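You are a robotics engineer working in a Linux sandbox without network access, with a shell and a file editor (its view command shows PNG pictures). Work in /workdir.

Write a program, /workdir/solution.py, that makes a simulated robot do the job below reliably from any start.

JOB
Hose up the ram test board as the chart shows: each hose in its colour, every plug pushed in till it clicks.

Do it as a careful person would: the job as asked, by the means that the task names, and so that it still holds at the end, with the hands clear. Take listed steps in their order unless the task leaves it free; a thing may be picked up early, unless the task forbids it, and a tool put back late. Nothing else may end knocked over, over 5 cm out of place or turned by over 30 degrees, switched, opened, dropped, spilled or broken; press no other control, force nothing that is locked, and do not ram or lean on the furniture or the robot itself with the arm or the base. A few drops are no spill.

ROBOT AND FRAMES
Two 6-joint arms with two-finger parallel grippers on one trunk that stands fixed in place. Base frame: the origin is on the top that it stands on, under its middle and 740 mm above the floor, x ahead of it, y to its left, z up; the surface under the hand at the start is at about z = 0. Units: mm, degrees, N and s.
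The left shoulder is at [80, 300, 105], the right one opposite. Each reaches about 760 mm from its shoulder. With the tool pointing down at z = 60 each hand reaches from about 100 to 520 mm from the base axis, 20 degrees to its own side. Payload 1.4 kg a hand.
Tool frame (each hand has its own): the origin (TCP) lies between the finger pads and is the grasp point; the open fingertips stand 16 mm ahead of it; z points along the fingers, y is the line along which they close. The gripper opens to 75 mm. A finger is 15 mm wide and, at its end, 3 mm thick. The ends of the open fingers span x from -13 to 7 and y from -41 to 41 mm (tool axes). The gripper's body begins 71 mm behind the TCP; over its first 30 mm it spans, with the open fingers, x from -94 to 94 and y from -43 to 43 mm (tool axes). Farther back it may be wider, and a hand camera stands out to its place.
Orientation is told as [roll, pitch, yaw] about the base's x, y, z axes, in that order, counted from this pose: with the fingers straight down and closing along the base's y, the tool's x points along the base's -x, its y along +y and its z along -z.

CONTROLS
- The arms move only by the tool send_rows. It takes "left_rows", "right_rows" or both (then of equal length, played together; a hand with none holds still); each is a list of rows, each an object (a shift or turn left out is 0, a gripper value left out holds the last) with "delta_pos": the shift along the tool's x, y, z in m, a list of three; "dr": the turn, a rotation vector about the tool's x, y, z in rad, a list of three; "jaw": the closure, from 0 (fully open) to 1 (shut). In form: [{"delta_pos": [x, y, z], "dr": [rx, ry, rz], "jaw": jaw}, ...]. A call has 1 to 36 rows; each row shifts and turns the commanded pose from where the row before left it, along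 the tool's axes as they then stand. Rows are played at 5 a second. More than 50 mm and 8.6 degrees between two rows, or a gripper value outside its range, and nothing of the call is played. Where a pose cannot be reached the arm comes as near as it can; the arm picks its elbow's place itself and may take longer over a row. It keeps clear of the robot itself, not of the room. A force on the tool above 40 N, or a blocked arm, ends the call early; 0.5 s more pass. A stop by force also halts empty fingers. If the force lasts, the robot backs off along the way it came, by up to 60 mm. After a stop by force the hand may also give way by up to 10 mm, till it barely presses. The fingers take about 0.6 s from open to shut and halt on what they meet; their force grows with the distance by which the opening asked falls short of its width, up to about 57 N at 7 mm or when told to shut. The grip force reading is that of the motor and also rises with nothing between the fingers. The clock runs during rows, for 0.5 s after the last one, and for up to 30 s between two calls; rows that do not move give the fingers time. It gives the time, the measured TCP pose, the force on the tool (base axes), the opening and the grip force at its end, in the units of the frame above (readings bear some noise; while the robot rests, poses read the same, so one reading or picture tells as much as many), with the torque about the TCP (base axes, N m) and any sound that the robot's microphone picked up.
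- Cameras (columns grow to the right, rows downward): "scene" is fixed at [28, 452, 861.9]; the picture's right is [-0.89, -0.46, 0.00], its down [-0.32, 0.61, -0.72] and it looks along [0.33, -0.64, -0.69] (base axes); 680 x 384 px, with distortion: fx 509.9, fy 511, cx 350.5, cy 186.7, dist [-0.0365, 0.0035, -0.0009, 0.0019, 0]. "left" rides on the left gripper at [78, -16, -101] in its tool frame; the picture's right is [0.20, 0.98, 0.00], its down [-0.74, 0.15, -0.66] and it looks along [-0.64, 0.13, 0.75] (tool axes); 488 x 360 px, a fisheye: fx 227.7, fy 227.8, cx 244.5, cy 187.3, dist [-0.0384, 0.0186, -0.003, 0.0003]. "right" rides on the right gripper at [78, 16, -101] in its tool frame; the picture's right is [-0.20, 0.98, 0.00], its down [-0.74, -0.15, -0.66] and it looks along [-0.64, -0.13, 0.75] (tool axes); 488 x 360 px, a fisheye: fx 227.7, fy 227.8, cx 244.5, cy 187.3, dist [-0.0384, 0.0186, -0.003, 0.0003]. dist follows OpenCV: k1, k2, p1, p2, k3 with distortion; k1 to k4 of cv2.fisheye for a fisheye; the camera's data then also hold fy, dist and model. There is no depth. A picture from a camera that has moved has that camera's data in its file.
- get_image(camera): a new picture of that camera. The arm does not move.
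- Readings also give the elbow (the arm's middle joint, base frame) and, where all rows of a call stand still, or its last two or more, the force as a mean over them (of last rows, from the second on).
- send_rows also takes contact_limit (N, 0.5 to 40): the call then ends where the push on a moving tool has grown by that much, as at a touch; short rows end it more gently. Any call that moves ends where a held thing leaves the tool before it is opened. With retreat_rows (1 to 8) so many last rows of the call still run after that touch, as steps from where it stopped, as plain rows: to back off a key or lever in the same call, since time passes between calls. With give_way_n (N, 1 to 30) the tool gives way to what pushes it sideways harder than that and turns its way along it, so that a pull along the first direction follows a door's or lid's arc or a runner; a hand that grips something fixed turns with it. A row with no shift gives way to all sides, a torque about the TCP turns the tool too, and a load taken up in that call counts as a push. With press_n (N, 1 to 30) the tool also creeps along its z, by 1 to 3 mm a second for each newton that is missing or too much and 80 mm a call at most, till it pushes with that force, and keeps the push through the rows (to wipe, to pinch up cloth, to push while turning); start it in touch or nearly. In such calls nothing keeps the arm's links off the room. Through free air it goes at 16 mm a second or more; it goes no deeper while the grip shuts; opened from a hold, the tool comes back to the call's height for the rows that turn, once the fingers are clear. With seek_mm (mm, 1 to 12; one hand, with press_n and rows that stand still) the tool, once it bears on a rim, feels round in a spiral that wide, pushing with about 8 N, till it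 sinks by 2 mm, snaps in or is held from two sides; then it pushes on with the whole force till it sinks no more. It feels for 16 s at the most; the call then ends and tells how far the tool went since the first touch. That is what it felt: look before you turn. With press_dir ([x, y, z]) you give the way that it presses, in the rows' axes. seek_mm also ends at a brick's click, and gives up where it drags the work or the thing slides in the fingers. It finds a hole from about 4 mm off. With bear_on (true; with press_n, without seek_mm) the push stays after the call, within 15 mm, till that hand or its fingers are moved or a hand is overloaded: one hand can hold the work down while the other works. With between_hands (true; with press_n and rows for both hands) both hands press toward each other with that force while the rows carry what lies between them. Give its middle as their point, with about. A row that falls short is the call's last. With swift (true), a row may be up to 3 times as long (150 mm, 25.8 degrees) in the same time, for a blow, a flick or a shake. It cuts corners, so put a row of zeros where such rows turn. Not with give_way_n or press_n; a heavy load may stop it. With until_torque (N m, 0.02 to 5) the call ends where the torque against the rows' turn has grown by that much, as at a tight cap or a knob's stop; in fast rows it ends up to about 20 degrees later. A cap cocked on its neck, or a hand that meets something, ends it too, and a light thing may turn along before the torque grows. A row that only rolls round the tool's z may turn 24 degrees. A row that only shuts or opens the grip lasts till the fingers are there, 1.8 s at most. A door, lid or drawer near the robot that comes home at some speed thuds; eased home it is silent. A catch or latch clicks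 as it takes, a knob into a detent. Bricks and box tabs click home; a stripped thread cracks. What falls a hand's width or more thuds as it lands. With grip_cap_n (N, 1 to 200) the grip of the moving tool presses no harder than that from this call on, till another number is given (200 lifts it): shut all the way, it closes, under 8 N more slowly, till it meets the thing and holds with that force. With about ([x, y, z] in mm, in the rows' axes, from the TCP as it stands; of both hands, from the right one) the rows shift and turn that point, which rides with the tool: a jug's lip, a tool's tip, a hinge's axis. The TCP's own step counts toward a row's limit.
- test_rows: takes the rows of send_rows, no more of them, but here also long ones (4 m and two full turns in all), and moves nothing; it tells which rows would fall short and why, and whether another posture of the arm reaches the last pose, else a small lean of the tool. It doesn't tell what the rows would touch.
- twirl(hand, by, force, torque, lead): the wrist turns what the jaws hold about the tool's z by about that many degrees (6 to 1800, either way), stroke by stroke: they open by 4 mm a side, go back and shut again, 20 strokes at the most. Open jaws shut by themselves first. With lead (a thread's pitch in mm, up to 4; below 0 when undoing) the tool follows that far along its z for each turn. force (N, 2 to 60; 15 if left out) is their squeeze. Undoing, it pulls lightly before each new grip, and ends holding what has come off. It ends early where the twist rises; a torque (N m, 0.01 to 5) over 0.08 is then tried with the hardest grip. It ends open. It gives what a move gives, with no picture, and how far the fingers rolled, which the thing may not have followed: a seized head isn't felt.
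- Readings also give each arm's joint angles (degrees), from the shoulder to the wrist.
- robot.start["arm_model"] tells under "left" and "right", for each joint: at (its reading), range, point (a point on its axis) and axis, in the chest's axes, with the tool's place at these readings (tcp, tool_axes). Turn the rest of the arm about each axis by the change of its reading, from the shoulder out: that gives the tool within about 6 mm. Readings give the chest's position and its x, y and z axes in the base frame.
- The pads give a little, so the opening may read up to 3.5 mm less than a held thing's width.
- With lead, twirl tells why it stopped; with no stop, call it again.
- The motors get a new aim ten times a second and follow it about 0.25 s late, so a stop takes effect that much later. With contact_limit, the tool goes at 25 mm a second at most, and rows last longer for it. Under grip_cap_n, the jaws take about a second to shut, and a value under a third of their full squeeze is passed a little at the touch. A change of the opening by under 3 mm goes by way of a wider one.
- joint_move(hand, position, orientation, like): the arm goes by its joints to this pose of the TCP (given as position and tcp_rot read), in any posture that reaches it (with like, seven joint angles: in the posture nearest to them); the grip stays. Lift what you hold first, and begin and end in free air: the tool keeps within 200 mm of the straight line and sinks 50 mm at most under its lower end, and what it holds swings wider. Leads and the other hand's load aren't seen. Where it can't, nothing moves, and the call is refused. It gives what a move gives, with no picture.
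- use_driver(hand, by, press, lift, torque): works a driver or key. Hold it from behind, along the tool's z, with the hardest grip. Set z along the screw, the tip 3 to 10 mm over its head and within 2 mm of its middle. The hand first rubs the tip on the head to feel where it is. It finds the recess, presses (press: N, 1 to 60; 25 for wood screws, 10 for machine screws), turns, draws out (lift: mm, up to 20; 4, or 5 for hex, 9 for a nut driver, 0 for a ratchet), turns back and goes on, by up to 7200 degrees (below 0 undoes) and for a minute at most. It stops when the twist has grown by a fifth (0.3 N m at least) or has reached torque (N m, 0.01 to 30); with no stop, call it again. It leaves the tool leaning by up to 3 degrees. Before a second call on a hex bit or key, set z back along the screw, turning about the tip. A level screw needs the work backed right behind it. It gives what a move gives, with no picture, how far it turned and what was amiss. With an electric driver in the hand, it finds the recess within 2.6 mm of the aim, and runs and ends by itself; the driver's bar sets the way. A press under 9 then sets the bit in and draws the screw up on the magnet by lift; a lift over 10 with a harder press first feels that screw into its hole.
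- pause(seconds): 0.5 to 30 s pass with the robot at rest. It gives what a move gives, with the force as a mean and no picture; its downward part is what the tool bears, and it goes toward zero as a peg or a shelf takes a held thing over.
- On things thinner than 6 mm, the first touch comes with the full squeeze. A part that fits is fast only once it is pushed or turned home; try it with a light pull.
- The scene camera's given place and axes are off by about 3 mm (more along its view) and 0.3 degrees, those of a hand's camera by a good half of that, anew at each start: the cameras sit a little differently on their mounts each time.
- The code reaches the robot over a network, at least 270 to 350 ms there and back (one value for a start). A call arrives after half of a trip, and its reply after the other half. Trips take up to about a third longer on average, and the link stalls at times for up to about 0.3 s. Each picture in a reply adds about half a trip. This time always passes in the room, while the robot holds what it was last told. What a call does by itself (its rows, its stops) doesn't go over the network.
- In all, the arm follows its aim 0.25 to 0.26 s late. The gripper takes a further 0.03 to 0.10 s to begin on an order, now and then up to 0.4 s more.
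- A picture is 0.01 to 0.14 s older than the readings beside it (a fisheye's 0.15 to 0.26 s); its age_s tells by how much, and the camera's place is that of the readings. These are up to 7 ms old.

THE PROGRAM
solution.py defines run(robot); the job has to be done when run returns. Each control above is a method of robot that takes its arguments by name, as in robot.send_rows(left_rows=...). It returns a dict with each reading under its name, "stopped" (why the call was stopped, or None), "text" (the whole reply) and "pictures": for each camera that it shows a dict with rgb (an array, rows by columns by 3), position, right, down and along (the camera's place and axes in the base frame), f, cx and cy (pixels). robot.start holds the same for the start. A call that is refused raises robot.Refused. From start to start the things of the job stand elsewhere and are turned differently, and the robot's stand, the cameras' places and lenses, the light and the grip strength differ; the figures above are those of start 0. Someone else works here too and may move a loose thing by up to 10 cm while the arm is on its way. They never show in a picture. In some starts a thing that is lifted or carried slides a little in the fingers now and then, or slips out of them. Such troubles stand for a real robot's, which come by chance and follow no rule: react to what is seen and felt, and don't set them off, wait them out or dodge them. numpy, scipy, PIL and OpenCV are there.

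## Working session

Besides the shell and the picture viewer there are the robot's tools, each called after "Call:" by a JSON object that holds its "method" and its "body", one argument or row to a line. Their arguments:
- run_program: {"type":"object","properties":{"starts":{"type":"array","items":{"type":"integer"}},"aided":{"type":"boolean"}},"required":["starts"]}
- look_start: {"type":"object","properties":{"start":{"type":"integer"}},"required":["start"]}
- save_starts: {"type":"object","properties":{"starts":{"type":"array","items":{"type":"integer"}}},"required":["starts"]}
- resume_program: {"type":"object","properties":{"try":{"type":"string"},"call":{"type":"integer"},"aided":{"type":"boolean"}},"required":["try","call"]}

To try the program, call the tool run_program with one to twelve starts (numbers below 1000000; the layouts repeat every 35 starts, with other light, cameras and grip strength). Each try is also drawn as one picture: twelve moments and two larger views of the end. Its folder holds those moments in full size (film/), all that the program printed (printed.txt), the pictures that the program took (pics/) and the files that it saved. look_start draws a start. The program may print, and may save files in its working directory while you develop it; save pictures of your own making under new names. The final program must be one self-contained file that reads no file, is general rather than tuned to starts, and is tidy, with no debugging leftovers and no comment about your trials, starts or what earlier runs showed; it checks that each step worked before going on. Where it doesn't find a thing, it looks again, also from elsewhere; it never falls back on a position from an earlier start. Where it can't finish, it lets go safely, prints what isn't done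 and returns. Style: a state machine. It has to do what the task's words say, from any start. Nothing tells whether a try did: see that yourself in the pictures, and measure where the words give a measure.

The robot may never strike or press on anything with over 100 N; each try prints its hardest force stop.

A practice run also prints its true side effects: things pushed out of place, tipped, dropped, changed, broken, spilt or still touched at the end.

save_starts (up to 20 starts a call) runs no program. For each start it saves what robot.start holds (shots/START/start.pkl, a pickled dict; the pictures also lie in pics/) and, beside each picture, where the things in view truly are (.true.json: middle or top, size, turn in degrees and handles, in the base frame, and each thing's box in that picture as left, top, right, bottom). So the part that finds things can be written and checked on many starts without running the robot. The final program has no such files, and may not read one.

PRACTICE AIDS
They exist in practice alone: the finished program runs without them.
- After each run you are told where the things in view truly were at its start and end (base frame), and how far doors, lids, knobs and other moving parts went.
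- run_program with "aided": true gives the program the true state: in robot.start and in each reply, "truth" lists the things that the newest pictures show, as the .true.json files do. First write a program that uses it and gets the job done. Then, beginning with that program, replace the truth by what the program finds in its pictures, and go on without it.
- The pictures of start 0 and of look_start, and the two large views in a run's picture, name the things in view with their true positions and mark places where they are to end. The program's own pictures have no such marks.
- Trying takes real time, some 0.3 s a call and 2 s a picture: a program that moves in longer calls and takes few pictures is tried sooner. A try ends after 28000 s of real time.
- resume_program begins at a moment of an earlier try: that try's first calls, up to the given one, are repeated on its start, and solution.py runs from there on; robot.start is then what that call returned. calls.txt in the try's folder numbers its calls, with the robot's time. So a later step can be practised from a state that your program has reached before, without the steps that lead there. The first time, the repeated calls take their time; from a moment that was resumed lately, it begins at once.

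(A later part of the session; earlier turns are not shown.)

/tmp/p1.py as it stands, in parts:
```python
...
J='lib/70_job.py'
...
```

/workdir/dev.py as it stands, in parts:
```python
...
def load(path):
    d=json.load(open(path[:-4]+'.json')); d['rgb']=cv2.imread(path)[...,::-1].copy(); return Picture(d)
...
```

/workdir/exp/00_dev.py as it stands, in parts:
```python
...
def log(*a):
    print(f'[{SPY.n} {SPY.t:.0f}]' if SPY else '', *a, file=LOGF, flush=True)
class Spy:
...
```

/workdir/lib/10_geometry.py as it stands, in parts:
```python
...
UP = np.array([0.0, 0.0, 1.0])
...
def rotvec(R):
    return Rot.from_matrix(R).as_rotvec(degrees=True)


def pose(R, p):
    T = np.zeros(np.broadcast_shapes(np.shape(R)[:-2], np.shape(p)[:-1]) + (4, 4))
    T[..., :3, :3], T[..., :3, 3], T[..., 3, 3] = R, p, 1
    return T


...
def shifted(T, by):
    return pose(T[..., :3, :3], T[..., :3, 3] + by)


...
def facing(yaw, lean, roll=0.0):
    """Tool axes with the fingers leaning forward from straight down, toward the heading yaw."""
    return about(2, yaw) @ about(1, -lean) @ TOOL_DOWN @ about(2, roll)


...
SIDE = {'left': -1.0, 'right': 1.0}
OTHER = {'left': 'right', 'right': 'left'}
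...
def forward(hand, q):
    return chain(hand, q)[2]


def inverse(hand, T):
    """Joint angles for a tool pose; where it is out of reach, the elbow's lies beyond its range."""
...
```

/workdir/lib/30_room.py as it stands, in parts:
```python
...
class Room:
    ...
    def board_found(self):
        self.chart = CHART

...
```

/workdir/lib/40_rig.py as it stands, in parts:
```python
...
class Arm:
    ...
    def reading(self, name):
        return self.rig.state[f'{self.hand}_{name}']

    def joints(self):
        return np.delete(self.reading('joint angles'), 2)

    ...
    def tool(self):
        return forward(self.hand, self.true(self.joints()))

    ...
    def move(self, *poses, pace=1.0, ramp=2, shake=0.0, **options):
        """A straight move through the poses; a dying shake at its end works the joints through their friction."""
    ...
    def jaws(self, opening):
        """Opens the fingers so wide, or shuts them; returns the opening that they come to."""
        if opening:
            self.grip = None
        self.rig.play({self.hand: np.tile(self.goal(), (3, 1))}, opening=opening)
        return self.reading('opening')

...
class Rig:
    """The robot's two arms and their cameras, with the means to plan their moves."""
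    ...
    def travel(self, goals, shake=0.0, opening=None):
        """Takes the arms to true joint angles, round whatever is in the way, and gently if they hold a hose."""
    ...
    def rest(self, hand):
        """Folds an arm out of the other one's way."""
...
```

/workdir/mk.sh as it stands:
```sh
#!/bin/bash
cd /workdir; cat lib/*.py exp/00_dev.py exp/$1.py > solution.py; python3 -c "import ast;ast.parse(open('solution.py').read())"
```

```bash
cd /workdir; grep -h END runs/013*/log.txt; for d in runs/013*; do echo "== ${d##*start}"; grep -E "  take|  press|slid|slipped" $d/log.txt | sed 's/turned/t/;s/crowd/c/g;s/it sank and bears again, or/SANK/;s/  */ /g' | cut -c1-175; done
```

```text
[195 754] END left 5 real 1187 cpu 104 MB 192
[175 618] END left 5 real 960 cpu 118 MB 204
[116 417] END left 5 real 612 cpu 105 MB 201
[192 752] END left 5 real 1192 cpu 72 MB 192
[101 383] END left 5 real 711 cpu 43 MB 197
[185 755] END left 4 real 1493 cpu 51 MB 192
[178 704] END left 5 real 1343 cpu 66 MB 206
[179 763] END left 5 real 1531 cpu 53 MB 202
[187 753] END left 5 real 1394 cpu 67 MB 199
[177 720] END left 5 real 1154 cpu 62 MB 204
[201 755] END left 4 real 1221 cpu 75 MB 199
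[183 755] END left 4 real 1274 cpu 63 MB 213
== 35
[53 186] take left op 14.9 hd 8 slant 61 at [-5.8 0. 10.3] tipz -1.0 c 1.72
[70 248] take right op 14.9 hd 86 slant 56 at [-6.2 0. 6.5] tipz 80.8 c 0.30
[75 270] press right P SNAP hd 65 c 0.00 from [ 0.3 -0. 7.5] to [-0.2 -1.1 -9.3] t [ 1.1 -2.3 0. ] op 14.9 [[-0.7, -0.8, -6.1]] SANK 
[84 311] press left OUT no hd -35 c 0.00 from [0.3 1. 6.6] to [ 0.2 -0. -2.3] t [-2.9 -9.7 -4.3] op 14.8 [[-4.1, 3.6, -6.1]] SANK 
[89 339] press left OUT no hd -36 c 0.00 from [0.2 0.1 5.8] to [ 1. 0.1 -1.8] t [ 1.1 -9.9 -3.7] op 14.8 [[-2.0, 5.4, -5.4]] SANK 
[94 372] press left OUT no hd -33 c 0.00 from [ 4.1 -0.3 6.6] to [ 22.1 -14.2 -10. ] t [ 2.4 -11.3 -5.5] op 14.8 [[-1.3, -5.8, -10.4]] 
[99 402] press left OUT no hd -37 c 0.00 from [-12.6 9. -0.5] to [-6.5 4.8 -2.3] t [ 0.3 -5.7 -2.1] op 14.9 [[4.0, -3.2, -0.8]] 
[104 431] press left OUT no hd -31 c 0.00 from [-4.1 5.6 -0.7] to [ 1.3 5. -2.5] t [ 3.3 -4.4 -2.5] op 14.9 [[2.1, -2.8, -1.0]] 
[109 460] press left OUT no hd -32 c 0.00 from [ 1.5 2.5 -2.2] to [ 2.3 1. -2.5] t [-1.6 -0.4 0.5] op 14.9 [[-0.1, -1.5, -0.3]] 
[128 514] take left op 27.0 hd -90 
[178 690] take right op 33.4 hd -22 
== 39
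[52 173] take left op 12.0 hd 16 slant 64 at [-8.1 0. 12.2] tipz 3.8 c 1.36
[74 261] take right op 15.1 hd -269 slant 56 at [-6.6 0. 6.4] tipz 119.2 c 0.30
[80 282] press right P SNAP hd 55 c 0.00 from [-0.4 0.7 4.8] to [ 2.5 0.8 -7.7] t [ 0.1 -3.7 -0.4] op 15.0 [[-0.7, -0.9, -6.0]] SANK 
[89 328] press left OUT no hd -35 c 0.00 from [ 1.2 -0.4 7.6] to [ 28.9 0.2 -10.8] t [ 0. -8.1 -2.1] op 12.2 [[8.7, -2.9, -6.3]] 
[94 356] press left OUT no hd -29 c 0.00 from [-0.8 9.5 0.1] to [ 0.6 7.9 -4.6] t [ 1.6 -9.1 -1.7] op 3.0 [[-5.0, 0.5, -5.4]] SANK 
[94 356] SETBACK plug_second the plug has slid through the left hand line [1416, 1379, 796] ['push_in', 'check_grips']
== 40
== 41
[53 179] take left op 15.4 hd 14 slant 59 at [-5.7 0. 11.1] tipz -0.2 c 1.01
[73 263] take right op 14.9 hd 86 slant 56 at [-6.5 0. 6.6] tipz 63.6 c 0.31
[79 293] press right P no hd 55 c 0.00 from [0.3 0.6 7. ] to [ 22.8 -13.8 -4.7] t [ 4.2 -10.7 -7.8] op 14.9 [[10.4, 4.7, -7.3]] SANK 
[84 323] press right P no hd 56 c 0.00 from [-0.3 0.9 6.5] to [-0.1 -2.3 -1.7] t [ 6.4 -10. -7.3] op 14.9 [[-2.0, -4.3, -1.8]] 
[89 353] press right P no hd 61 c 0.00 from [-1.7 4. -7.1] to [-4.9 1.7 -9.8] t [-3.7 -7.5 -3. ] op 14.9 [[-0.9, -3.0, -1.1]] 
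[94 382] press right P no hd 52 c 0.00 from [-22.6 4.8 0.8] to [-26.6 0.8 -1.2] t [ 1. -6.4 -3.4] op 14.9 [[-1.1, -5.5, -0.9]] 
[99 399] press right P SNAP hd 55 c 0.00 from [-2.8 1.8 -3.5] to [-2.3 2. -8.7] t [ 0.3 -2.3 -0.7] op 14.9 [[-0.7, -0.4, -5.7]] SANK 
[107 430] press left OUT no hd -34 c 0.00 from [0. 0.9 7.7] to [ 1.4 0.9 -2.9] t [-0.8 -3. -0.5] op 15.3 [[-0.9, 0.3, -2.9]] SANK 
[112 454] press left OUT no hd -35 c 0.00 from [ 0.3 -0.4 7.9] to [ 1.7 0.9 -3.1] t [-0.7 -2.4 -0.1] op 15.3 [[-0.7, 0.2, -2.4]] SANK 
[116 477] press left OUT no hd -33 c 0.00 from [5. 0.2 7.5] to [29.8 -3.3 -3.9] t [ 0.4 -12.6 -5.5] op 15.3 [[8.1, 0.2, -8.1]] SANK 
[121 498] press left OUT no hd -37 c 0.00 from [-4.3 0.8 8.7] to [ 2.2 0.8 -2.4] t [ 0.2 -3.6 -1. ] op 15.3 [[-0.5, 0.4, -2.0]] SANK 
[126 520] press left OUT no hd -35 c 0.00 from [-0.1 0.7 5.6] to [ 2.9 0.7 -1.7] t [-0.6 -4.4 -1.2] op 15.3 [[-0.9, 0.7, -3.2]] SANK 
[131 551] press left OUT no hd -35 c 0.00 from [1.9 0.6 9.1] to [ 1.2 -1.7 -4.3] t [ 0.9 -6. -1.8] op 15.3 [[-1.7, 2.0, -2.9]] 
[143 582] take left op 44.9 hd -129 
[153 616] take left op 44.9 hd -132 
[173 687] take left op 44.9 hd -132 
[183 724] take left op 44.9 hd -124 
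== 42
[52 185] take left op 15.1 hd 1 slant 58 at [-3.7 0. 10. ] tipz -2.6 c 0.95
[84 318] take right op 14.9 hd 42 slant 56 at [-4.9 0. 7.6] tipz 124.0 c 0.34
[90 355] press right P no hd 40 c 0.00 from [0.5 0.1 7.4] to [ 8.6 5.7 -4. ] t [-2.4 -9.3 5.5] op 14.9 [[0.6, 5.3, -1.7]] 
== 43
[53 175] take left op 15.1 hd -2 slant 56 at [-5.6 0. 10. ] tipz -1.5 c 1.03
[73 248] take right op 13.5 hd 31 slant 56 at [-4.2 0. 6.5] tipz 112.0 c 0.40
[78 284] press right P no hd 20 c 0.00 from [ 1.2 -0.4 8.1] to [12. 9.5 -5. ] t [ 2.3 -10.5 5.9] op 13.2 [[-1.6, 1.4, -2.1]] 
[83 313] press right P no hd 26 c 0.00 from [-6.4 3. -0.2] to [-11.6 1.3 -1.2] t [ 0.6 -2.6 1.3] op 13.2 [[-4.3, -4.7, -0.3]] 
[88 341] press right P SNAP hd 22 c 0.00 from [-2.3 -1.6 -2.8] to [-3.1 -0.1 -9.4] t [ 0.1 -6.3 3.2] op 13.2 [[-2.7, -1.6, -6.8]] SANK 
[97 381] press left OUT SNAP hd -34 c 0.00 from [0.4 1.7 8.6] to [ 1.3 0.3 -6.7] t [-1.3 -5.7 -2.2] op 15.1 [[-3.4, 1.2, -8.8]] SANK 
[115 431] take right op 13.0 hd 1 slant 57 at [-8.1 0. 11.6] tipz 1.2 c 1.54
[134 510] take left op 15.0 hd -127 slant 56 at [-4.1 0. 6.7] tipz 96.4 c 0.54
[141 540] press right NOSE1 no hd 86 c 0.76 from [ 8.4 11.6 12.8] to [-4.3 21.1 1.6] t [-0. -1.6 -1.2] op 13.0 [[-8.5, -14.4, -13.5]] SANK 
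[146 571] press right NOSE1 no hd 74 c 0.07 from [-1.3 0.2 7.2] to [ 4.2 -1.5 -8.7] t [ 0.5 -9.1 -5.8] op 13.0 [[-2.1, -2.8, -3.9]] 
[151 601] press right NOSE1 no hd 77 c 0.03 from [-10.6 7.4 -2.5] to [-10.3 3.3 -4.2] t [-0.4 -6.2 -3.4] op 13.0 [[2.5, -1.8, -0.5]] 
[156 629] press right NOSE1 no hd 73 c 0.11 from [-12.7 1. -3. ] to [-16.7 -3.5 -3.7] t [ 2.8 -6.8 -5.3] op 13.0 [[-0.7, -5.4, -0.8]] 
[161 658] press right NOSE1 no hd 75 c 0.08 from [-5.7 3.1 -2.9] to [-10.4 0.8 -3.2] t [ 0.3 -5.8 -5.4] op 13.0 [[-1.4, -6.3, -0.8]] 
[166 687] press right NOSE1 no hd 78 c 0.30 from [-6.5 6.4 -4.5] to [-8.5 4.3 -4.6] t [ 0.7 -4.6 -3. ] op 13.0 [[0.1, -3.6, -0.3]] 
[185 755] take right op 45.4 hd 59 
== 44
[59 192] take left op 15.0 hd 5 slant 64 at [-4.2 0. 9.7] tipz -1.6 c 0.93
[77 259] take right op 14.4 hd 31 slant 56 at [-5.9 0. 6.9] tipz 135.5 c 0.33
[83 296] press right P no hd 65 c 0.00 from [-0.3 0.8 7.6] to [14.6 -6.1 -2.5] t [ 0.1 -14.8 -2.6] op 13.8 [[-0.1, -3.7, -2.6]] 
[88 326] press right P no hd 63 c 0.00 from [-3.8 -2.3 -0.5] to [-2.4 -7.4 -1.8] t [-1.6 -3.2 -0.4] op 13.4 [[1.6, -0.2, -0.7]] 
[93 354] press right P no hd 65 c 0.00 from [-7.6 -2.4 -0.1] to [-7.8 -6.3 -1.5] t [-2.7 -4.9 -1.1] op 13.3 [[-0.7, -0.8, -1.0]] 
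[98 382] press right P no hd 59 c 0.00 from [-13.7 -4.4 0.2] to [-11.6 -7.1 -1.5] t [ 0.4 -8.4 -0.5] op 13.4 [[-1.0, -0.9, -1.5]] 
[103 408] press right P no hd 64 c 0.00 from [-6.1 -1. -0.9] to [-3. 3.2 -3.7] t [ 2.8 -4.9 -0.1] op 13.4 [[-5.5, 2.8, -5.6]] SANK 
[107 436] press right P no hd 65 c 0.00 from [ 0.4 -0.1 7.1] to [13.3 -5.2 2.3] t [ 0.4 -17.3 -2.6] op 13.3 [[0.3, -4.6, -0.6]] the arm was blocked; the com
== 45
[58 188] take left op 14.7 hd 21 slant 64 at [-5.8 0. 10.9] tipz -0.0 c 0.80
[91 314] take right op 14.8 hd -263 slant 56 at [-4.3 0. 6.9] tipz 77.6 c 0.43
[97 355] press right P no hd 65 c 0.00 from [ 2. -0.3 9.6] to [24.8 7.5 -9.7] t [ 2.7 -12.4 -2.1] op 13.8 [[-7.1, 8.8, -9.8]] 
[102 385] press right P no hd 70 c 0.00 from [-22. -8.5 -0.3] to [-19.6 -12.5 -3.1] t [ 0.2 -7.2 -1.9] op 13.0 [[3.1, -0.9, -1.0]] 
[107 413] press right P no hd 62 c 0.44 from [-1.3 -6.2 -1.3] to [ 0.3 -12. -3.2] t [-3.9 -6.5 -1.6] op 13.0 [[1.8, -0.9, -0.9]] 
[112 442] press right P no hd 59 c 0.12 from [-13.9 -5. -0.6] to [-12.6 -9.2 -2.7] t [-2.4 -5.4 -0.5] op 13.0 [[1.3, -0.8, -0.7]] 
[117 470] press right P no hd 62 c 0.00 from [-7. -4. -1.5] to [ -8.9 -10.5 -3.6] t [-2.8 -6.7 -1.5] op 12.9 [[0.4, -4.2, -1.3]] 
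[122 499] press right P no hd 60 c 0.73 from [-7.5 -7.9 -0.8] to [ -8.3 -11.7 -2.2] t [-2.1 -4.5 -0.2] op 12.9 [[-0.1, -1.6, -0.3]] 
[147 581] take right op 15.0 hd 36 slant 55 at [-8.8 0. 6.5] tipz 77.9 c 0.09
[154 620] press right P no hd 60 c 0.00 from [-1. 0. 6.2] to [ 2.4 1.1 -6.9] t [ 1.5 -8.2 -0.3] op 15.0 [[-1.6, -1.6, -4.9]] SANK 
[158 643] press right P no hd 60 c 0.00 from [ 0.3 -0.8 7. ] to [ 2.5 1.6 -7.2] t [ 1.6 -9.8 -0.3] op 14.9 [[-4.3, -1.8, -7.0]] SANK 
[163 673] press right P no hd 62 c 0.00 from [3.3 0.9 5.5] to [12.1 -1.1 -2.3] t [ 0.4 -13.1 -1.7] op 14.9 [[0.4, 4.0, -1.4]] 
[168 703] press right P no hd 58 c 0.00 from [-0.3 0.1 -3.3] to [ 0.3 2.2 -8.6] t [ 1.9 -2.9 -0. ] op 15.3 [[-0.8, -0.4, -3.3]] 
[173 732] press right P no hd 61 c 0.00 from [-0.2 2. -7.5] to [ -0.7 -0.1 -10.6] t [-0.2 -6.6 -0.9] op 15.2 [[-0.9, -1.7, -1.7]] 
[178 762] press right P no hd 62 c 0.02 from [-1.2 0.1 -7.8] to [-2.8 1.3 -9.4] t [ 0.7 -3.2 -0. ] op 14.7 [[-0.9, -1.1, -0.4]] 
== 47
[54 180] take left op 12.3 hd -156 slant -88 at [-5.4 0. 11.4] tipz 2.4 c 0.14
[84 293] take right op 13.4 hd 70 slant 56 at [-6.9 0. 6.5] tipz 72.2 c 0.34
[107 386] take left op 13.3 hd -24 slant 56 at [-4.9 0. 7.3] tipz 139.8 c 0.46
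[114 431] press right P no hd 65 c 0.00 from [ 2.1 -0.2 9.3] to [19.8 -6.8 -2.9] t [ 0. -15.2 -3.7] op 13.2 [[1.2, -1.2, -2.4]] 
[119 461] press right P no hd 63 c 0.00 from [-3.7 -4. -2.3] to [-5.1 -3.1 -3.3] t [-0.2 -1. 0. ] op 13.2 [[-1.0, -1.5, -0.3]] 
[124 490] press right P no hd 68 c 0.00 from [-4.6 1.8 -2.7] to [-0.2 5.8 -5.9] t [ 0.5 -4.1 -0.8] op 13.2 [[-2.4, 3.6, -4.4]] 
[129 519] press right P no hd 66 c 0.00 from [-16.5 7.1 -0.9] to [-17.5 4.4 -2.4] t [ 0.3 -10. -2.1] op 13.2 [[0.7, -4.4, -1.4]] 
[134 544] press right P no hd 66 c 0.00 from [-6.4 1.9 -2.1] to [ 0.1 3.3 -5.8] t [ 1.7 -4. -0.9] op 13.2 [[-0.6, 5.1, -5.9]] SANK 
[138 571] press right P no hd 65 c 0.00 from [ 1.6 -0. 7. ] to [10. -4.2 -3.6] t [ 0.5 -16. -3.7] op 13.2 [[-0.4, -5.9, -2.4]] 
[174 700] take right op 13.4 hd -251 slant 47 at [-13.7 0. -0.9] tipz 68.7 c 0.00
== 51
[64 224] take left op 15.2 hd -28 slant 60 at [-5.1 0. 9.6] tipz -2.0 c 0.53
[87 314] take right op 15.2 hd 80 slant 56 at [-6.8 0. 7.2] tipz 77.3 c 0.14
[93 342] press right P no hd 60 c 0.00 from [1.7 0.2 8.4] to [ 42. -3.5 -20.4] t [ 0.3 -10.6 -2.7] op 15.1 [[11.5, 22.9, -19.4]] 
[98 371] press right P no hd 62 c 0.00 from [-7.1 0.2 -1.2] to [-3.2 2.9 -7.1] t [-1.1 -3.2 -0.8] op 15.1 [[0.0, 3.6, -5.5]] 
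[103 400] press right P SNAP hd 60 c 0.00 from [-3.7 -1.3 -1.7] to [-1.4 3.3 -9.6] t [ 2.9 -6.9 -1.7] op 15.1 [[-6.3, 2.1, -9.2]] SANK 
[111 445] press left OUT no hd -35 c 0.00 from [-0.2 1.2 7.4] to [ 20.5 9.8 -13.3] t [ 4.5 -13.2 -5.4] op 15.2 [[10.7, 9.5, -10.9]] 
[116 475] press left OUT no hd -27 c 0.00 from [-10.8 2.7 -1.9] to [-0.1 9.3 -3.2] t [ 6.4 -5. -1.4] op 15.2 [[9.3, 3.0, -0.8]] 
[121 505] press left OUT no hd -26 c 0.00 from [ 1.2 8.3 -2.3] to [15.6 17.8 -9.2] t [ 2.4 -6.2 -3.5] op 15.2 [[13.8, 5.0, -8.1]] SANK 
[126 525] press left OUT no hd -37 c 0.00 from [-3.5 -0.2 7. ] to [-0.5 -1.2 -7.4] t [ 1.3 -6.3 -2. ] op 15.1 [[-1.4, 1.5, -3.6]] SANK 
[131 559] press left OUT no hd -35 c 0.00 from [0.7 0.4 7.8] to [ 23.9 1.4 -13.5] t [ 3.1 -7.6 -5.6] op 15.1 [[10.9, 2.5, -9.5]] 
[136 589] press left OUT no hd -30 c 0.00 from [-17.8 -6.6 -1.3] to [-8.3 -4.6 -2.9] t [ 3.5 -4.8 -1.8] op 15.1 [[7.4, -0.8, -0.6]] 
[168 684] take left op 44.9 hd -122 
[176 713] take left op 45.0 hd -127 
== 56
[53 176] take left op 14.9 hd 23 slant 64 at [-5.6 0. 9.3] tipz -1.6 c 0.93
[71 239] take right op 14.8 hd 30 slant 56 at [-4.3 0. 7.1] tipz 138.6 c 0.28
[76 265] press right P SNAP hd 65 c 0.00 from [1.1 0.7 7.7] to [ 2.5 1.6 -6.4] t [-0.4 -3.4 -0.9] op 14.8 [[-0.5, -1.2, -6.5]] SANK 
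[85 298] press left OUT no hd -34 c 0.00 from [1.1 0.2 9.7] to [28.4 3.3 -4.3] t [-0.8 -9.3 -1.9] op 14.9 [[12.5, -1.3, -5.9]] SANK 
[90 318] press left OUT no hd -35 c 0.00 from [-0.7 1.7 6.3] to [ 0.6 -1.4 -2.8] t [ 1.2 -7.1 -1. ] op 14.9 [[-3.6, 1.2, -4.9]] SANK 
[95 337] press left OUT no hd -33 c 0.00 from [4.5 0.7 6.2] to [29. 1.9 -3.8] t [ -2. -12.9 -2.9] op 14.9 [[8.4, 0.5, -6.5]] SANK 
[100 363] press left OUT SNAP hd -37 c 0.00 from [-2.9 0.4 7.8] to [ 1.6 -1.1 -7.4] t [ 1.3 -13.2 -1.5] op 14.9 [[-3.8, 2.8, -8.7]] SANK 
[126 444] take right op 12.0 hd -31 slant -88 at [-2.9 0. 13.4] tipz 4.4 c 0.00
[153 550] take left op 40.2 hd -134 
[184 678] take left op 14.7 hd -120 slant 55 at [-5.9 0. 6.7] tipz 80.1 c 0.37
[201 755] take right op 45.1 hd 24 
== 64
[60 211] take left op 15.0 hd -19 slant -72 at [-1.7 0. 9.5] tipz -1.5 c 1.47
[94 353] take right op 13.8 hd -245 slant 56 at [-5.8 0. 6.7] tipz 99.6 c 0.50
[117 442] take left op 14.6 hd -51 slant 56 at [-4.6 0. 6.2] tipz 48.8 c 0.10
[123 469] press right P no hd 65 c 0.00 from [-0.3 0.7 7.5] to [ 3.5 -0.8 -5.8] t [ 0.7 -3.4 0. ] op 13.4 [[-0.5, -0.9, -2.5]] SANK 
[128 498] press right P SNAP hd 65 c 0.00 from [ 1.5 -0.1 8.5] to [ 3.9 0.8 -8.9] t [ -0.4 -10.5 0.3] op 13.4 [[-1.5, -4.0, -7.4]] SANK 
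[136 537] press left OUT no hd -25 c 0.00 from [0.6 0.6 7.5] to [ 2.1 -6.9 -2.9] t [-1.2 -7. -4.5] op 13.4 [[-4.2, -6.0, -0.6]] 
[144 575] press left OUT no hd -4 c 0.00 from [-2. 1.4 4.2] to [-1.6 1.5 -7.5] t [ 1.2 -8.6 -5.6] op 13.2 [[-3.4, 2.1, -5.6]] 
[149 605] press left OUT no hd -3 c 0.00 from [-1.8 0.6 -6. ] to [-2.1 0.6 -7.7] t [ 1.5 -3.1 1. ] op 13.1 [[-0.6, 0.0, -0.9]] 
[154 635] press left OUT no hd -2 c 0.00 from [-1. -0.1 -5.1] to [-0.4 0.8 -7.7] t [ 2.2 -4. -1.3] op 13.1 [[-0.9, 1.2, -1.3]] 
[159 664] press left OUT no hd -2 c 0.00 from [-10.5 12.5 0.2] to [-8.8 12.4 -1.1] t [-1.1 -7.4 -0.5] op 13.1 [[0.8, -1.6, -0.7]] 
[164 686] press left OUT SNAP hd -5 c 0.00 from [-5.4 -0.5 -0.4] to [-0.5 -2.6 -8.1] t [ 0.8 -4.9 -1.7] op 13.1 [[1.9, -1.3, -9.2]] SANK 
[173 718] take left op 27.0 hd -17 
```

```bash
cd /workdir; cat > q14.py <<'E'
from dev import *
def jac(hand,q):
    T=forward(hand,q); J=[]
    for e in np.eye(6):
        U=forward(hand,q+0.01*e); J.append(np.r_[(U[:3,3]-T[:3,3])/1000,np.radians(rotvec(U[:3,:3]@T[:3,:3].T))]/np.radians(0.01))
    return np.array(J).T
if __name__=='__main__':
  for d in sorted(glob.glob('runs/013*')):
    D=pickle.load(open(d+'/dq.pkl','rb'))
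    for hand in SIDE:
        X=np.array([a-q for h,q,a,f,m in D if h==hand]); Y=np.array([jac(hand,q).T@np.r_[f,m] for h,q,a,f,m in D if h==hand])
        first=np.argmax(np.r_[np.abs(X).max(1)>4,True]); X,Y=X[:first],Y[:first]
        print(d[-2:],hand[0],len(X),'k Nm/rad',(-(X*Y).sum(0)/(X*X).sum(0)*57.3).round(),'r',np.array([np.corrcoef(X[:,i],Y[:,i])[0,1] for i in range(6)]).round(1),'sd',X.std(0).round(2))
E
python3 q14.py | head -14; sed -n '/press right P no/,+2p' runs/013_start42/log.txt | cut -c1-420 | head; grep -h "call send_rows" runs/013_start4[45]/log.txt | cut -c1-330 | head -8
```

```text
35 l 37 k Nm/rad [38. 22. 25.  7. -1.  6.] r [-0.3 -0.4 -0.3 -0.1  0.1 -0.4] sd [0.18 0.71 0.33 0.63 0.39 0.25]
35 r 54 k Nm/rad [  4. -19.  38.  -2.   2.   1.] r [-0.2  0.4 -0.5  0.  -0.1 -0.1] sd [0.46 0.35 0.48 0.38 0.39 0.33]
39 l 31 k Nm/rad [ 44. -27.  33.  -3.   9.   5.] r [-0.6  0.7 -0.4  0.2 -0.4 -0.3] sd [0.24 0.73 0.4  0.69 0.34 0.25]
39 r 55 k Nm/rad [  5.  10. -11.  13.   1.   4.] r [-0.1 -0.1  0.1 -0.2 -0.1 -0.3] sd [0.37 0.48 0.71 0.6  0.37 0.37]
40 l 41 k Nm/rad [  6.   0.  18. -11.   2.   3.] r [-0.1  0.  -0.3  0.2 -0.1 -0.1] sd [0.22 0.54 0.63 0.39 0.3  0.26]
40 r 21 k Nm/rad [ 16.  -8.  39. -19.   7.   6.] r [-0.5  0.2 -0.5  0.2 -0.3 -0.4] sd [0.27 0.45 0.54 0.34 0.25 0.34]
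41 l 48 k Nm/rad [16. 35. 32.  4.  2.  0.] r [-0.1 -0.5 -0.2 -0.1 -0.1  0. ] sd [0.14 0.54 0.38 0.74 0.28 0.21]
41 r 33 k Nm/rad [ 22. -34. -36.  11.   4.   8.] r [-0.2  0.7  0.6 -0.2 -0.1 -0.4] sd [0.21 0.76 0.47 0.54 0.31 0.24]
42 l 19 k Nm/rad [ 1. 11. 19. -4.  5.  1.] r [-0.1 -0.1 -0.2 -0.  -0.4  0.3] sd [0.31 0.27 0.43 0.34 0.38 0.25]
42 r 34 k Nm/rad [ 12. -16.  14.  13.   3.   2.] r [ 0.   0.2 -0.1 -0.2 -0.3 -0.1] sd [0.25 0.26 0.3  0.35 0.43 0.31]
43 l 43 k Nm/rad [ 1.  6. 11. 10.  1.  0.] r [-0.  -0.  -0.2 -0.1 -0.1  0. ] sd [0.46 0.45 0.46 0.51 0.5  0.35]
43 r 27 k Nm/rad [ -7. -31.  -4.  -0. -11.   2.] r [ 0.1  0.8  0.1 -0.   0.6 -0.3] sd [0.19 0.41 0.42 0.32 0.53 0.22]
44 l 35 k Nm/rad [ 20.  -9.  25. -35.  -4.   5.] r [-0.5  0.2 -0.6  0.5  0.2 -0.5] sd [0.26 0.46 0.55 0.34 0.29 0.34]
44 r 31 k Nm/rad [ -3. -55.  86. -20.  -0.   1.] r [ 0.   0.9 -0.9  0.2 -0.1 -0.1] sd [0.26 0.87 0.57 0.39 0.31 0.19]
[90 355]   press right P no hd 40 crowd 0.00 from [0.5 0.1 7.4] to [ 8.6  5.7 -4. ] turned [-2.4 -9.3  5.5] op 14.9 [[0.6, 5.3, -1.7]] 
[91 357]    call send_rows  {'right hand out of reach, approached as far as the arm can': "row 2 (row 2: the arm would meet the robot's body; short by 7.0 mm and 0.0 degrees)"}
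[91 357]    CUT hard 9@15 right [ 78. -40. 163.   1. 121.  25.] tcp [182. -67.  64.] slack 12; crowd 0.90 path [[78.0, -40.0, 163.0, 1.0, 121.0, 25.0], [78.0, -41.0, 161.0, 4.0, 121.0, 25.0], [78.0, -42.0, 160.0, 6.0, 121.0, 25.0], [78.0, -42.0, 160.0, 7.0, 121.0, 25.0]] other [ 86.2 -29.1 135.3  25.7 128.3  29. ] F [-2.6, -1.0, 8.2]
[129 520]    call send_rows  {'right hand out of reach, approached as far as the arm can': 'row 6 (row 6: joint 4 at its end (1 is at the shoulder); short by 6.0 mm and 1.0 degrees)'}
```

```bash
cd /workdir; cat > exp/e6.py <<'E'

def run(robot):
    robot = Spy(robot); rig = Rig(robot); out = []
    rig.survey.x[:2] = 385, 30; rig.room.board_found()
    for hand, yaws, at in (('left', (-35,), [170, 90, 0]), ('right', (65,), [200, -20, 0])):
        arm = rig.arms[hand]; rig.rest(OTHER[hand]); arm.doubt = 0
        for yaw in yaws:
            T = pose(facing(yaw + (-45 if hand == 'left' else 25), 38), at)
            rig.travel({hand: inverse(hand, shifted(T, 70 * UP))}); arm.jaws(0)
            arm.move(shifted(T, 25 * UP), shake=1)
            for d in (10, 0, -10, -20, -30, -30, -20, 0, 25):
                arm.move(shifted(T, d * UP), pace=.3, shake=.4)
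                out.append((hand, arm.joints(), arm.aim, arm.reading('force'), arm.reading('moment')))
                log(hand, d, arm.tool()[:3, 3] - at, arm.aim - arm.joints(), arm.reading('force'), arm.reading('moment'))
            arm.move(shifted(T, 70 * UP))
    pickle.dump(out, open('k.pkl', 'wb'))
E
./mk.sh e6; python3 mock.py 3; tail -3 /tmp/mock_start3/log.txt
```

```text
mock ok 3 92
[25 84] right -20 [ -0.  -0. -20.] [ 0. -0.  0.  0. -0. -0.] [0.3, 0.2, 0.2] [0.01, 0.0, -0.01]
[26 87] right 0 [-0. -0. -0.] [-0. -0.  0. -0. -0. -0.] [0.3, 0.2, 0.2] [0.01, 0.0, -0.01]
[27 91] right 25 [-0. -0. 25.] [-0.  0. -0. -0. -0. -0.] [0.3, 0.2, 0.2] [0.01, 0.0, -0.01]
```

Call:
{"method": "run_program", "body": {
  "starts": [44,45,3],
  "aided": true
}}

```text
start 44: the program crashed; ended at 22 s after 6 calls; force stops 1, the hardest at 45 N; side effects: none; picture: runs/014_start44/film.png
truly, at the start (base frame, mm): black air hose middle [455.0, 300.0, 5.0]; black hose plug middle [290.0, 296.0, 7.0], turned -90.0 degrees; black hose plug middle [621.0, 297.0, 7.0], turned -90.0 degrees; blue air hose middle [322.0, 367.0, 5.0]; blue hose plug middle [158.0, 347.0, 8.0], turned -83.0 degrees; blue hose plug middle [487.0, 388.0, 8.0], turned -83.0 degrees; orange air hose middle [252.0, -149.0, 6.0]; orange hose plug middle [91.0, -110.0, 7.0], turned -107.0 degrees; orange hose plug middle [415.0, -181.0, 7.0], turned -99.0 degrees; blue air hose middle [362.0, -211.0, 6.0]; blue hose plug middle [204.0, -160.0, 7.0], turned -107.0 degrees; blue hose plug middle [519.0, -265.0, 7.0], turned -107.0 degrees; orange air hose middle [431.0, -255.0, 7.0]; orange hose plug middle [269.0, -289.0, 7.0], turned -74.0 degrees; orange hose plug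 middle [596.0, -242.0, 7.0], turned -92.0 degrees; new contact tip middle [315.0, 655.0, 26.0], turned 90.0 degrees
truly, at the end (base frame, mm): black air hose middle [455.0, 300.0, 5.0]; black hose plug middle [290.0, 296.0, 7.0], turned -90.0 degrees; black hose plug middle [621.0, 297.0, 7.0], turned -90.0 degrees; blue air hose middle [322.0, 367.0, 5.0]; blue hose plug middle [158.0, 347.0, 8.0], turned -83.0 degrees; blue hose plug middle [487.0, 388.0, 8.0], turned -83.0 degrees; orange air hose middle [252.0, -149.0, 6.0]; orange hose plug middle [91.0, -110.0, 7.0], turned -107.0 degrees; orange hose plug middle [415.0, -181.0, 7.0], turned -99.0 degrees; blue air hose middle [362.0, -211.0, 6.0]; blue hose plug middle [204.0, -160.0, 7.0], turned -107.0 degrees; blue hose plug middle [519.0, -265.0, 7.0], turned -107.0 degrees; orange air hose middle [431.0, -255.0, 7.0]; orange hose plug middle [269.0, -289.0, 7.0], turned -74.0 degrees; orange hose plug middle [596.0, -242.0, 7.0], turned -92.0 degrees; hose chart middle [621.0, 27.0, 133.0], turned -93.0 degrees
Traceback (most recent call last):
  File "solution.py", line 1597, in run
    arm.move(shifted(T, d * UP), pace=.3, shake=.4)
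    ~~~~~~~~^^^^^^^^^^^^^^^^^^^^^^^^^^^^^^^^^^^^^^^
  File "solution.py", line 744, in move
    self.rig.play({self.hand: np.vstack([path, path[-1] + shake * SHAKE]) if shake else path}, **options)
    ~~~~~~~~~~~~~^^^^^^^^^^^^^^^^^^^^^^^^^^^^^^^^^^^^^^^^^^^^^^^^^^^^^^^^^^^^^^^^^^^^^^^^^^^^^^^^^^^^^^^^
  File "solution.py", line 1576, in play
    try: _play(self, paths, opening, **options)
         ~~~~~^^^^^^^^^^^^^^^^^^^^^^^^^^^^^^^^^
  File "solution.py", line 816, in play
    raise Setback('a move was cut short')
<run_path>.Setback: a move was cut short

start 45: the program crashed; ended at 25 s after 7 calls; force stops 1, the hardest at 46 N; side effects: none; picture: runs/014_start45/film.png
truly, at the start (base frame, mm): black air hose middle [504.0, 289.0, 5.0]; black hose plug middle [347.0, 235.0, 7.0], turned -72.0 degrees; black hose plug middle [662.0, 338.0, 7.0], turned -72.0 degrees; blue air hose middle [297.0, 360.0, 5.0]; blue hose plug middle [142.0, 302.0, 8.0], turned -69.0 degrees; blue hose plug middle [452.0, 419.0, 8.0], turned -69.0 degrees; orange air hose middle [343.0, -180.0, 5.0]; orange hose plug middle [184.0, -134.0, 8.0], turned -106.0 degrees; orange hose plug middle [502.0, -227.0, 8.0], turned -106.0 degrees; blue air hose middle [461.0, -192.0, 6.0]; blue hose plug middle [296.0, -184.0, 8.0], turned -90.0 degrees; blue hose plug middle [627.0, -205.0, 7.0], turned -93.0 degrees; orange air hose middle [390.0, -344.0, 5.0]; orange hose plug middle [228.0, -312.0, 8.0], turned -101.0 degrees; orange hose plug middle [552.0, -377.0, 8.0], turned -101.0 degrees; hose chart middle [629.0, 35.0, 133.0], turned -90.0 degrees
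truly, at the end (base frame, mm): black air hose middle [504.0, 289.0, 5.0]; black hose plug middle [347.0, 235.0, 7.0], turned -72.0 degrees; black hose plug middle [662.0, 338.0, 7.0], turned -72.0 degrees; blue air hose middle [297.0, 360.0, 5.0]; blue hose plug middle [452.0, 419.0, 8.0], turned -69.0 degrees; orange air hose middle [343.0, -180.0, 5.0]; orange hose plug middle [184.0, -134.0, 8.0], turned -106.0 degrees; orange hose plug middle [502.0, -227.0, 8.0], turned -106.0 degrees; blue air hose middle [461.0, -192.0, 6.0]; blue hose plug middle [296.0, -184.0, 8.0], turned -90.0 degrees; blue hose plug middle [627.0, -205.0, 7.0], turned -93.0 degrees; orange air hose middle [390.0, -344.0, 5.0]; orange hose plug middle [228.0, -312.0, 8.0], turned -101.0 degrees; orange hose plug middle [552.0, -377.0, 8.0], turned -101.0 degrees
Traceback (most recent call last):
  File "solution.py", line 1597, in run
    arm.move(shifted(T, d * UP), pace=.3, shake=.4)
    ~~~~~~~~^^^^^^^^^^^^^^^^^^^^^^^^^^^^^^^^^^^^^^^
  File "solution.py", line 744, in move
    self.rig.play({self.hand: np.vstack([path, path[-1] + shake * SHAKE]) if shake else path}, **options)
    ~~~~~~~~~~~~~^^^^^^^^^^^^^^^^^^^^^^^^^^^^^^^^^^^^^^^^^^^^^^^^^^^^^^^^^^^^^^^^^^^^^^^^^^^^^^^^^^^^^^^^
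  File "solution.py", line 1576, in play
    try: _play(self, paths, opening, **options)
         ~~~~~^^^^^^^^^^^^^^^^^^^^^^^^^^^^^^^^^
  File "solution.py", line 816, in play
    raise Setback('a move was cut short')
<run_path>.Setback: a move was cut short

start 3: the program crashed; ended at 25 s after 7 calls; force stops 1, the hardest at 46 N; side effects: none; picture: runs/014_start3/film.png
truly, at the start (base frame, mm): black air hose middle [456.0, 281.0, 5.0]; black hose plug middle [292.0, 260.0, 7.0], turned -84.0 degrees; black hose plug middle [621.0, 296.0, 7.0], turned -84.0 degrees; blue air hose middle [310.0, 309.0, 5.0]; blue hose plug middle [158.0, 244.0, 8.0], turned -67.0 degrees; blue hose plug middle [463.0, 373.0, 8.0], turned -67.0 degrees; orange air hose middle [374.0, -207.0, 6.0]; orange hose plug middle [209.0, -192.0, 7.0], turned -95.0 degrees; orange hose plug middle [537.0, -234.0, 8.0], turned -103.0 degrees; blue air hose middle [250.0, -229.0, 4.0]; blue hose plug middle [94.0, -173.0, 8.0], turned -111.0 degrees; blue hose plug middle [409.0, -276.0, 8.0], turned -103.0 degrees; orange air hose middle [489.0, -218.0, 5.0]; orange hose plug middle [324.0, -235.0, 8.0], turned 95.0 degrees; orange hose plug middle [654.0, -201.0, 8.0], turned 97.0 degrees; hose chart middle [629.0, 35.0, 133.0], turned -90.0 degrees
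truly, at the end (base frame, mm): black air hose middle [456.0, 281.0, 5.0]; black hose plug middle [292.0, 260.0, 7.0], turned -84.0 degrees; black hose plug middle [621.0, 296.0, 7.0], turned -84.0 degrees; blue air hose middle [310.0, 309.0, 5.0]; blue hose plug middle [463.0, 373.0, 8.0], turned -67.0 degrees; orange air hose middle [374.0, -207.0, 6.0]; orange hose plug middle [209.0, -192.0, 7.0], turned -95.0 degrees; orange hose plug middle [537.0, -234.0, 8.0], turned -103.0 degrees; blue air hose middle [250.0, -229.0, 4.0]; blue hose plug middle [94.0, -173.0, 8.0], turned -111.0 degrees; blue hose plug middle [409.0, -276.0, 8.0], turned -103.0 degrees; orange air hose middle [489.0, -218.0, 5.0]; orange hose plug middle [324.0, -235.0, 8.0], turned 95.0 degrees; orange hose plug middle [654.0, -201.0, 8.0], turned 97.0 degrees
Traceback (most recent call last):
  File "solution.py", line 1597, in run
    arm.move(shifted(T, d * UP), pace=.3, shake=.4)
    ~~~~~~~~^^^^^^^^^^^^^^^^^^^^^^^^^^^^^^^^^^^^^^^
  File "solution.py", line 744, in move
    self.rig.play({self.hand: np.vstack([path, path[-1] + shake * SHAKE]) if shake else path}, **options)
    ~~~~~~~~~~~~~^^^^^^^^^^^^^^^^^^^^^^^^^^^^^^^^^^^^^^^^^^^^^^^^^^^^^^^^^^^^^^^^^^^^^^^^^^^^^^^^^^^^^^^^
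  File "solution.py", line 1576, in play
    try: _play(self, paths, opening, **options)
         ~~~~~^^^^^^^^^^^^^^^^^^^^^^^^^^^^^^^^^
  File "solution.py", line 816, in play
    raise Setback('a move was cut short')
<run_path>.Setback: a move was cut short
```

```bash
cd /workdir; ls; wc -l lib/*.py exp/*.py; for d in runs/014_*; do echo == $d; cat $d/log.txt | head -60; done
```

```text
calib.pkl
dev.py
ed.py
exp
hv.py
k0.py
k1.py
k2.py
k3.py
lib
mk.sh
mk_all.sh
mock.py
mock_extra.py
mont.py
pics
ports0.py
q.py
q10.py
q11.py
q12.py
q13.py
q14.py
q2.py
q3.py
q4.py
q5.py
q6.py
q7.py
q8.py
q9.py
runs
shots
solution.py
src
start0
t1.py
t2.py
t3.py
t4.py
t5.py
t6.py
t7.py
t8.py
t9.py
topview.py
view
  245 lib/10_geometry.py
  126 lib/20_survey.py
  131 lib/30_room.py
  168 lib/35_plugs.py
  300 lib/40_rig.py
  486 lib/70_job.py
    4 lib/90_main.py
  125 exp/00_dev.py
   37 exp/e1.py
   56 exp/e2.py
   24 exp/e3.py
   23 exp/e4.py
    9 exp/e5.py
   16 exp/e6.py
 1750 total
== runs/014_start3
[5 20] left 10 [ 0.4 -1.7 21. ] [ 0.1  1.7  1.6 -2.6  0.3 -0.3] [-3.0, 8.1, 14.1] [0.19, 0.06, -0.02]
[6 24] left 0 [ 0.1 -0.9 19.3] [ 0.6  3.5  2.8 -5.5  0.9 -0.4] [-6.7, 14.0, 27.9] [0.28, 0.11, 0.05]
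[7 25]    call send_rows stopped in row 3 (left hand): the force on the tool passed its limit at 46 N (the readings {}
[7 25]    CUT hard 8@0 left [ 55. -28. 155.  18.  74. -19.] tcp [168.  91.  22.] slack 20; crowd 0.80 path [[56.0, -24.0, 158.0, 10.0, 75.0, -20.0], [56.0, -22.0, 160.0, 7.0, 75.0, -20.0], [56.0, -22.0, 160.0, 7.0, 76.0, -19.0], [55.0, -22.0, 160.0, 6.0, 75.0, -20.0]] other [-28.2 -44.  122.7  35.7  90.    0. ] F [-1.2, 3.5, 6.1]
== runs/014_start44
[5 21] left 10 [-0.8 -0.2 28.3] [ 0.6  3.   2.8 -5.3  1.  -0.6] [-4.8, 13.1, 25.5] [0.46, 0.22, 0.0]
[6 22]    call send_rows stopped in row 4 (left hand): the force on the tool passed its limit at 45 N (the readings {}
[6 22]    CUT left [ 55. -29. 153.  21.  74. -19.] tcp [167.  91.  31.] slack 22; crowd 0.79 path [[56.0, -25.0, 156.0, 13.0, 75.0, -20.0], [56.0, -24.0, 158.0, 10.0, 75.0, -20.0], [56.0, -24.0, 158.0, 11.0, 76.0, -19.0], [55.0, -24.0, 158.0, 10.0, 75.0, -20.0]] other [-28.2 -44.  122.7  35.7  90.    0. ] F [-0.6, 1.3, 3.0]
== runs/014_start45
[5 20] left 10 [-0.2 -1.5 17.5] [-0.3  1.1  1.2 -1.9 -0.2 -0.5] [-1.0, 5.2, 9.3] [0.12, 0.05, 0.0]
[6 24] left 0 [-0.9 -0.8 14.9] [ 0.2  2.6  2.4 -4.7  0.6 -0.4] [-5.9, 14.8, 22.7] [0.12, -0.03, 0.01]
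[7 25]    call send_rows stopped in row 4 (left hand): the force on the tool passed its limit at 46 N (the readings {}
[7 25]    CUT hard 3@0 left [ 55. -27. 155.  16.  75. -19.] tcp [170.  92.  17.] slack 20; crowd 0.79 path [[56.0, -24.0, 158.0, 10.0, 75.0, -20.0], [56.0, -22.0, 160.0, 7.0, 75.0, -20.0], [56.0, -22.0, 160.0, 7.0, 76.0, -19.0], [55.0, -22.0, 160.0, 6.0, 75.0, -20.0]] other [-28.2 -44.  122.7  35.7  90.    0. ] F [-0.8, 4.1, 4.5]
```

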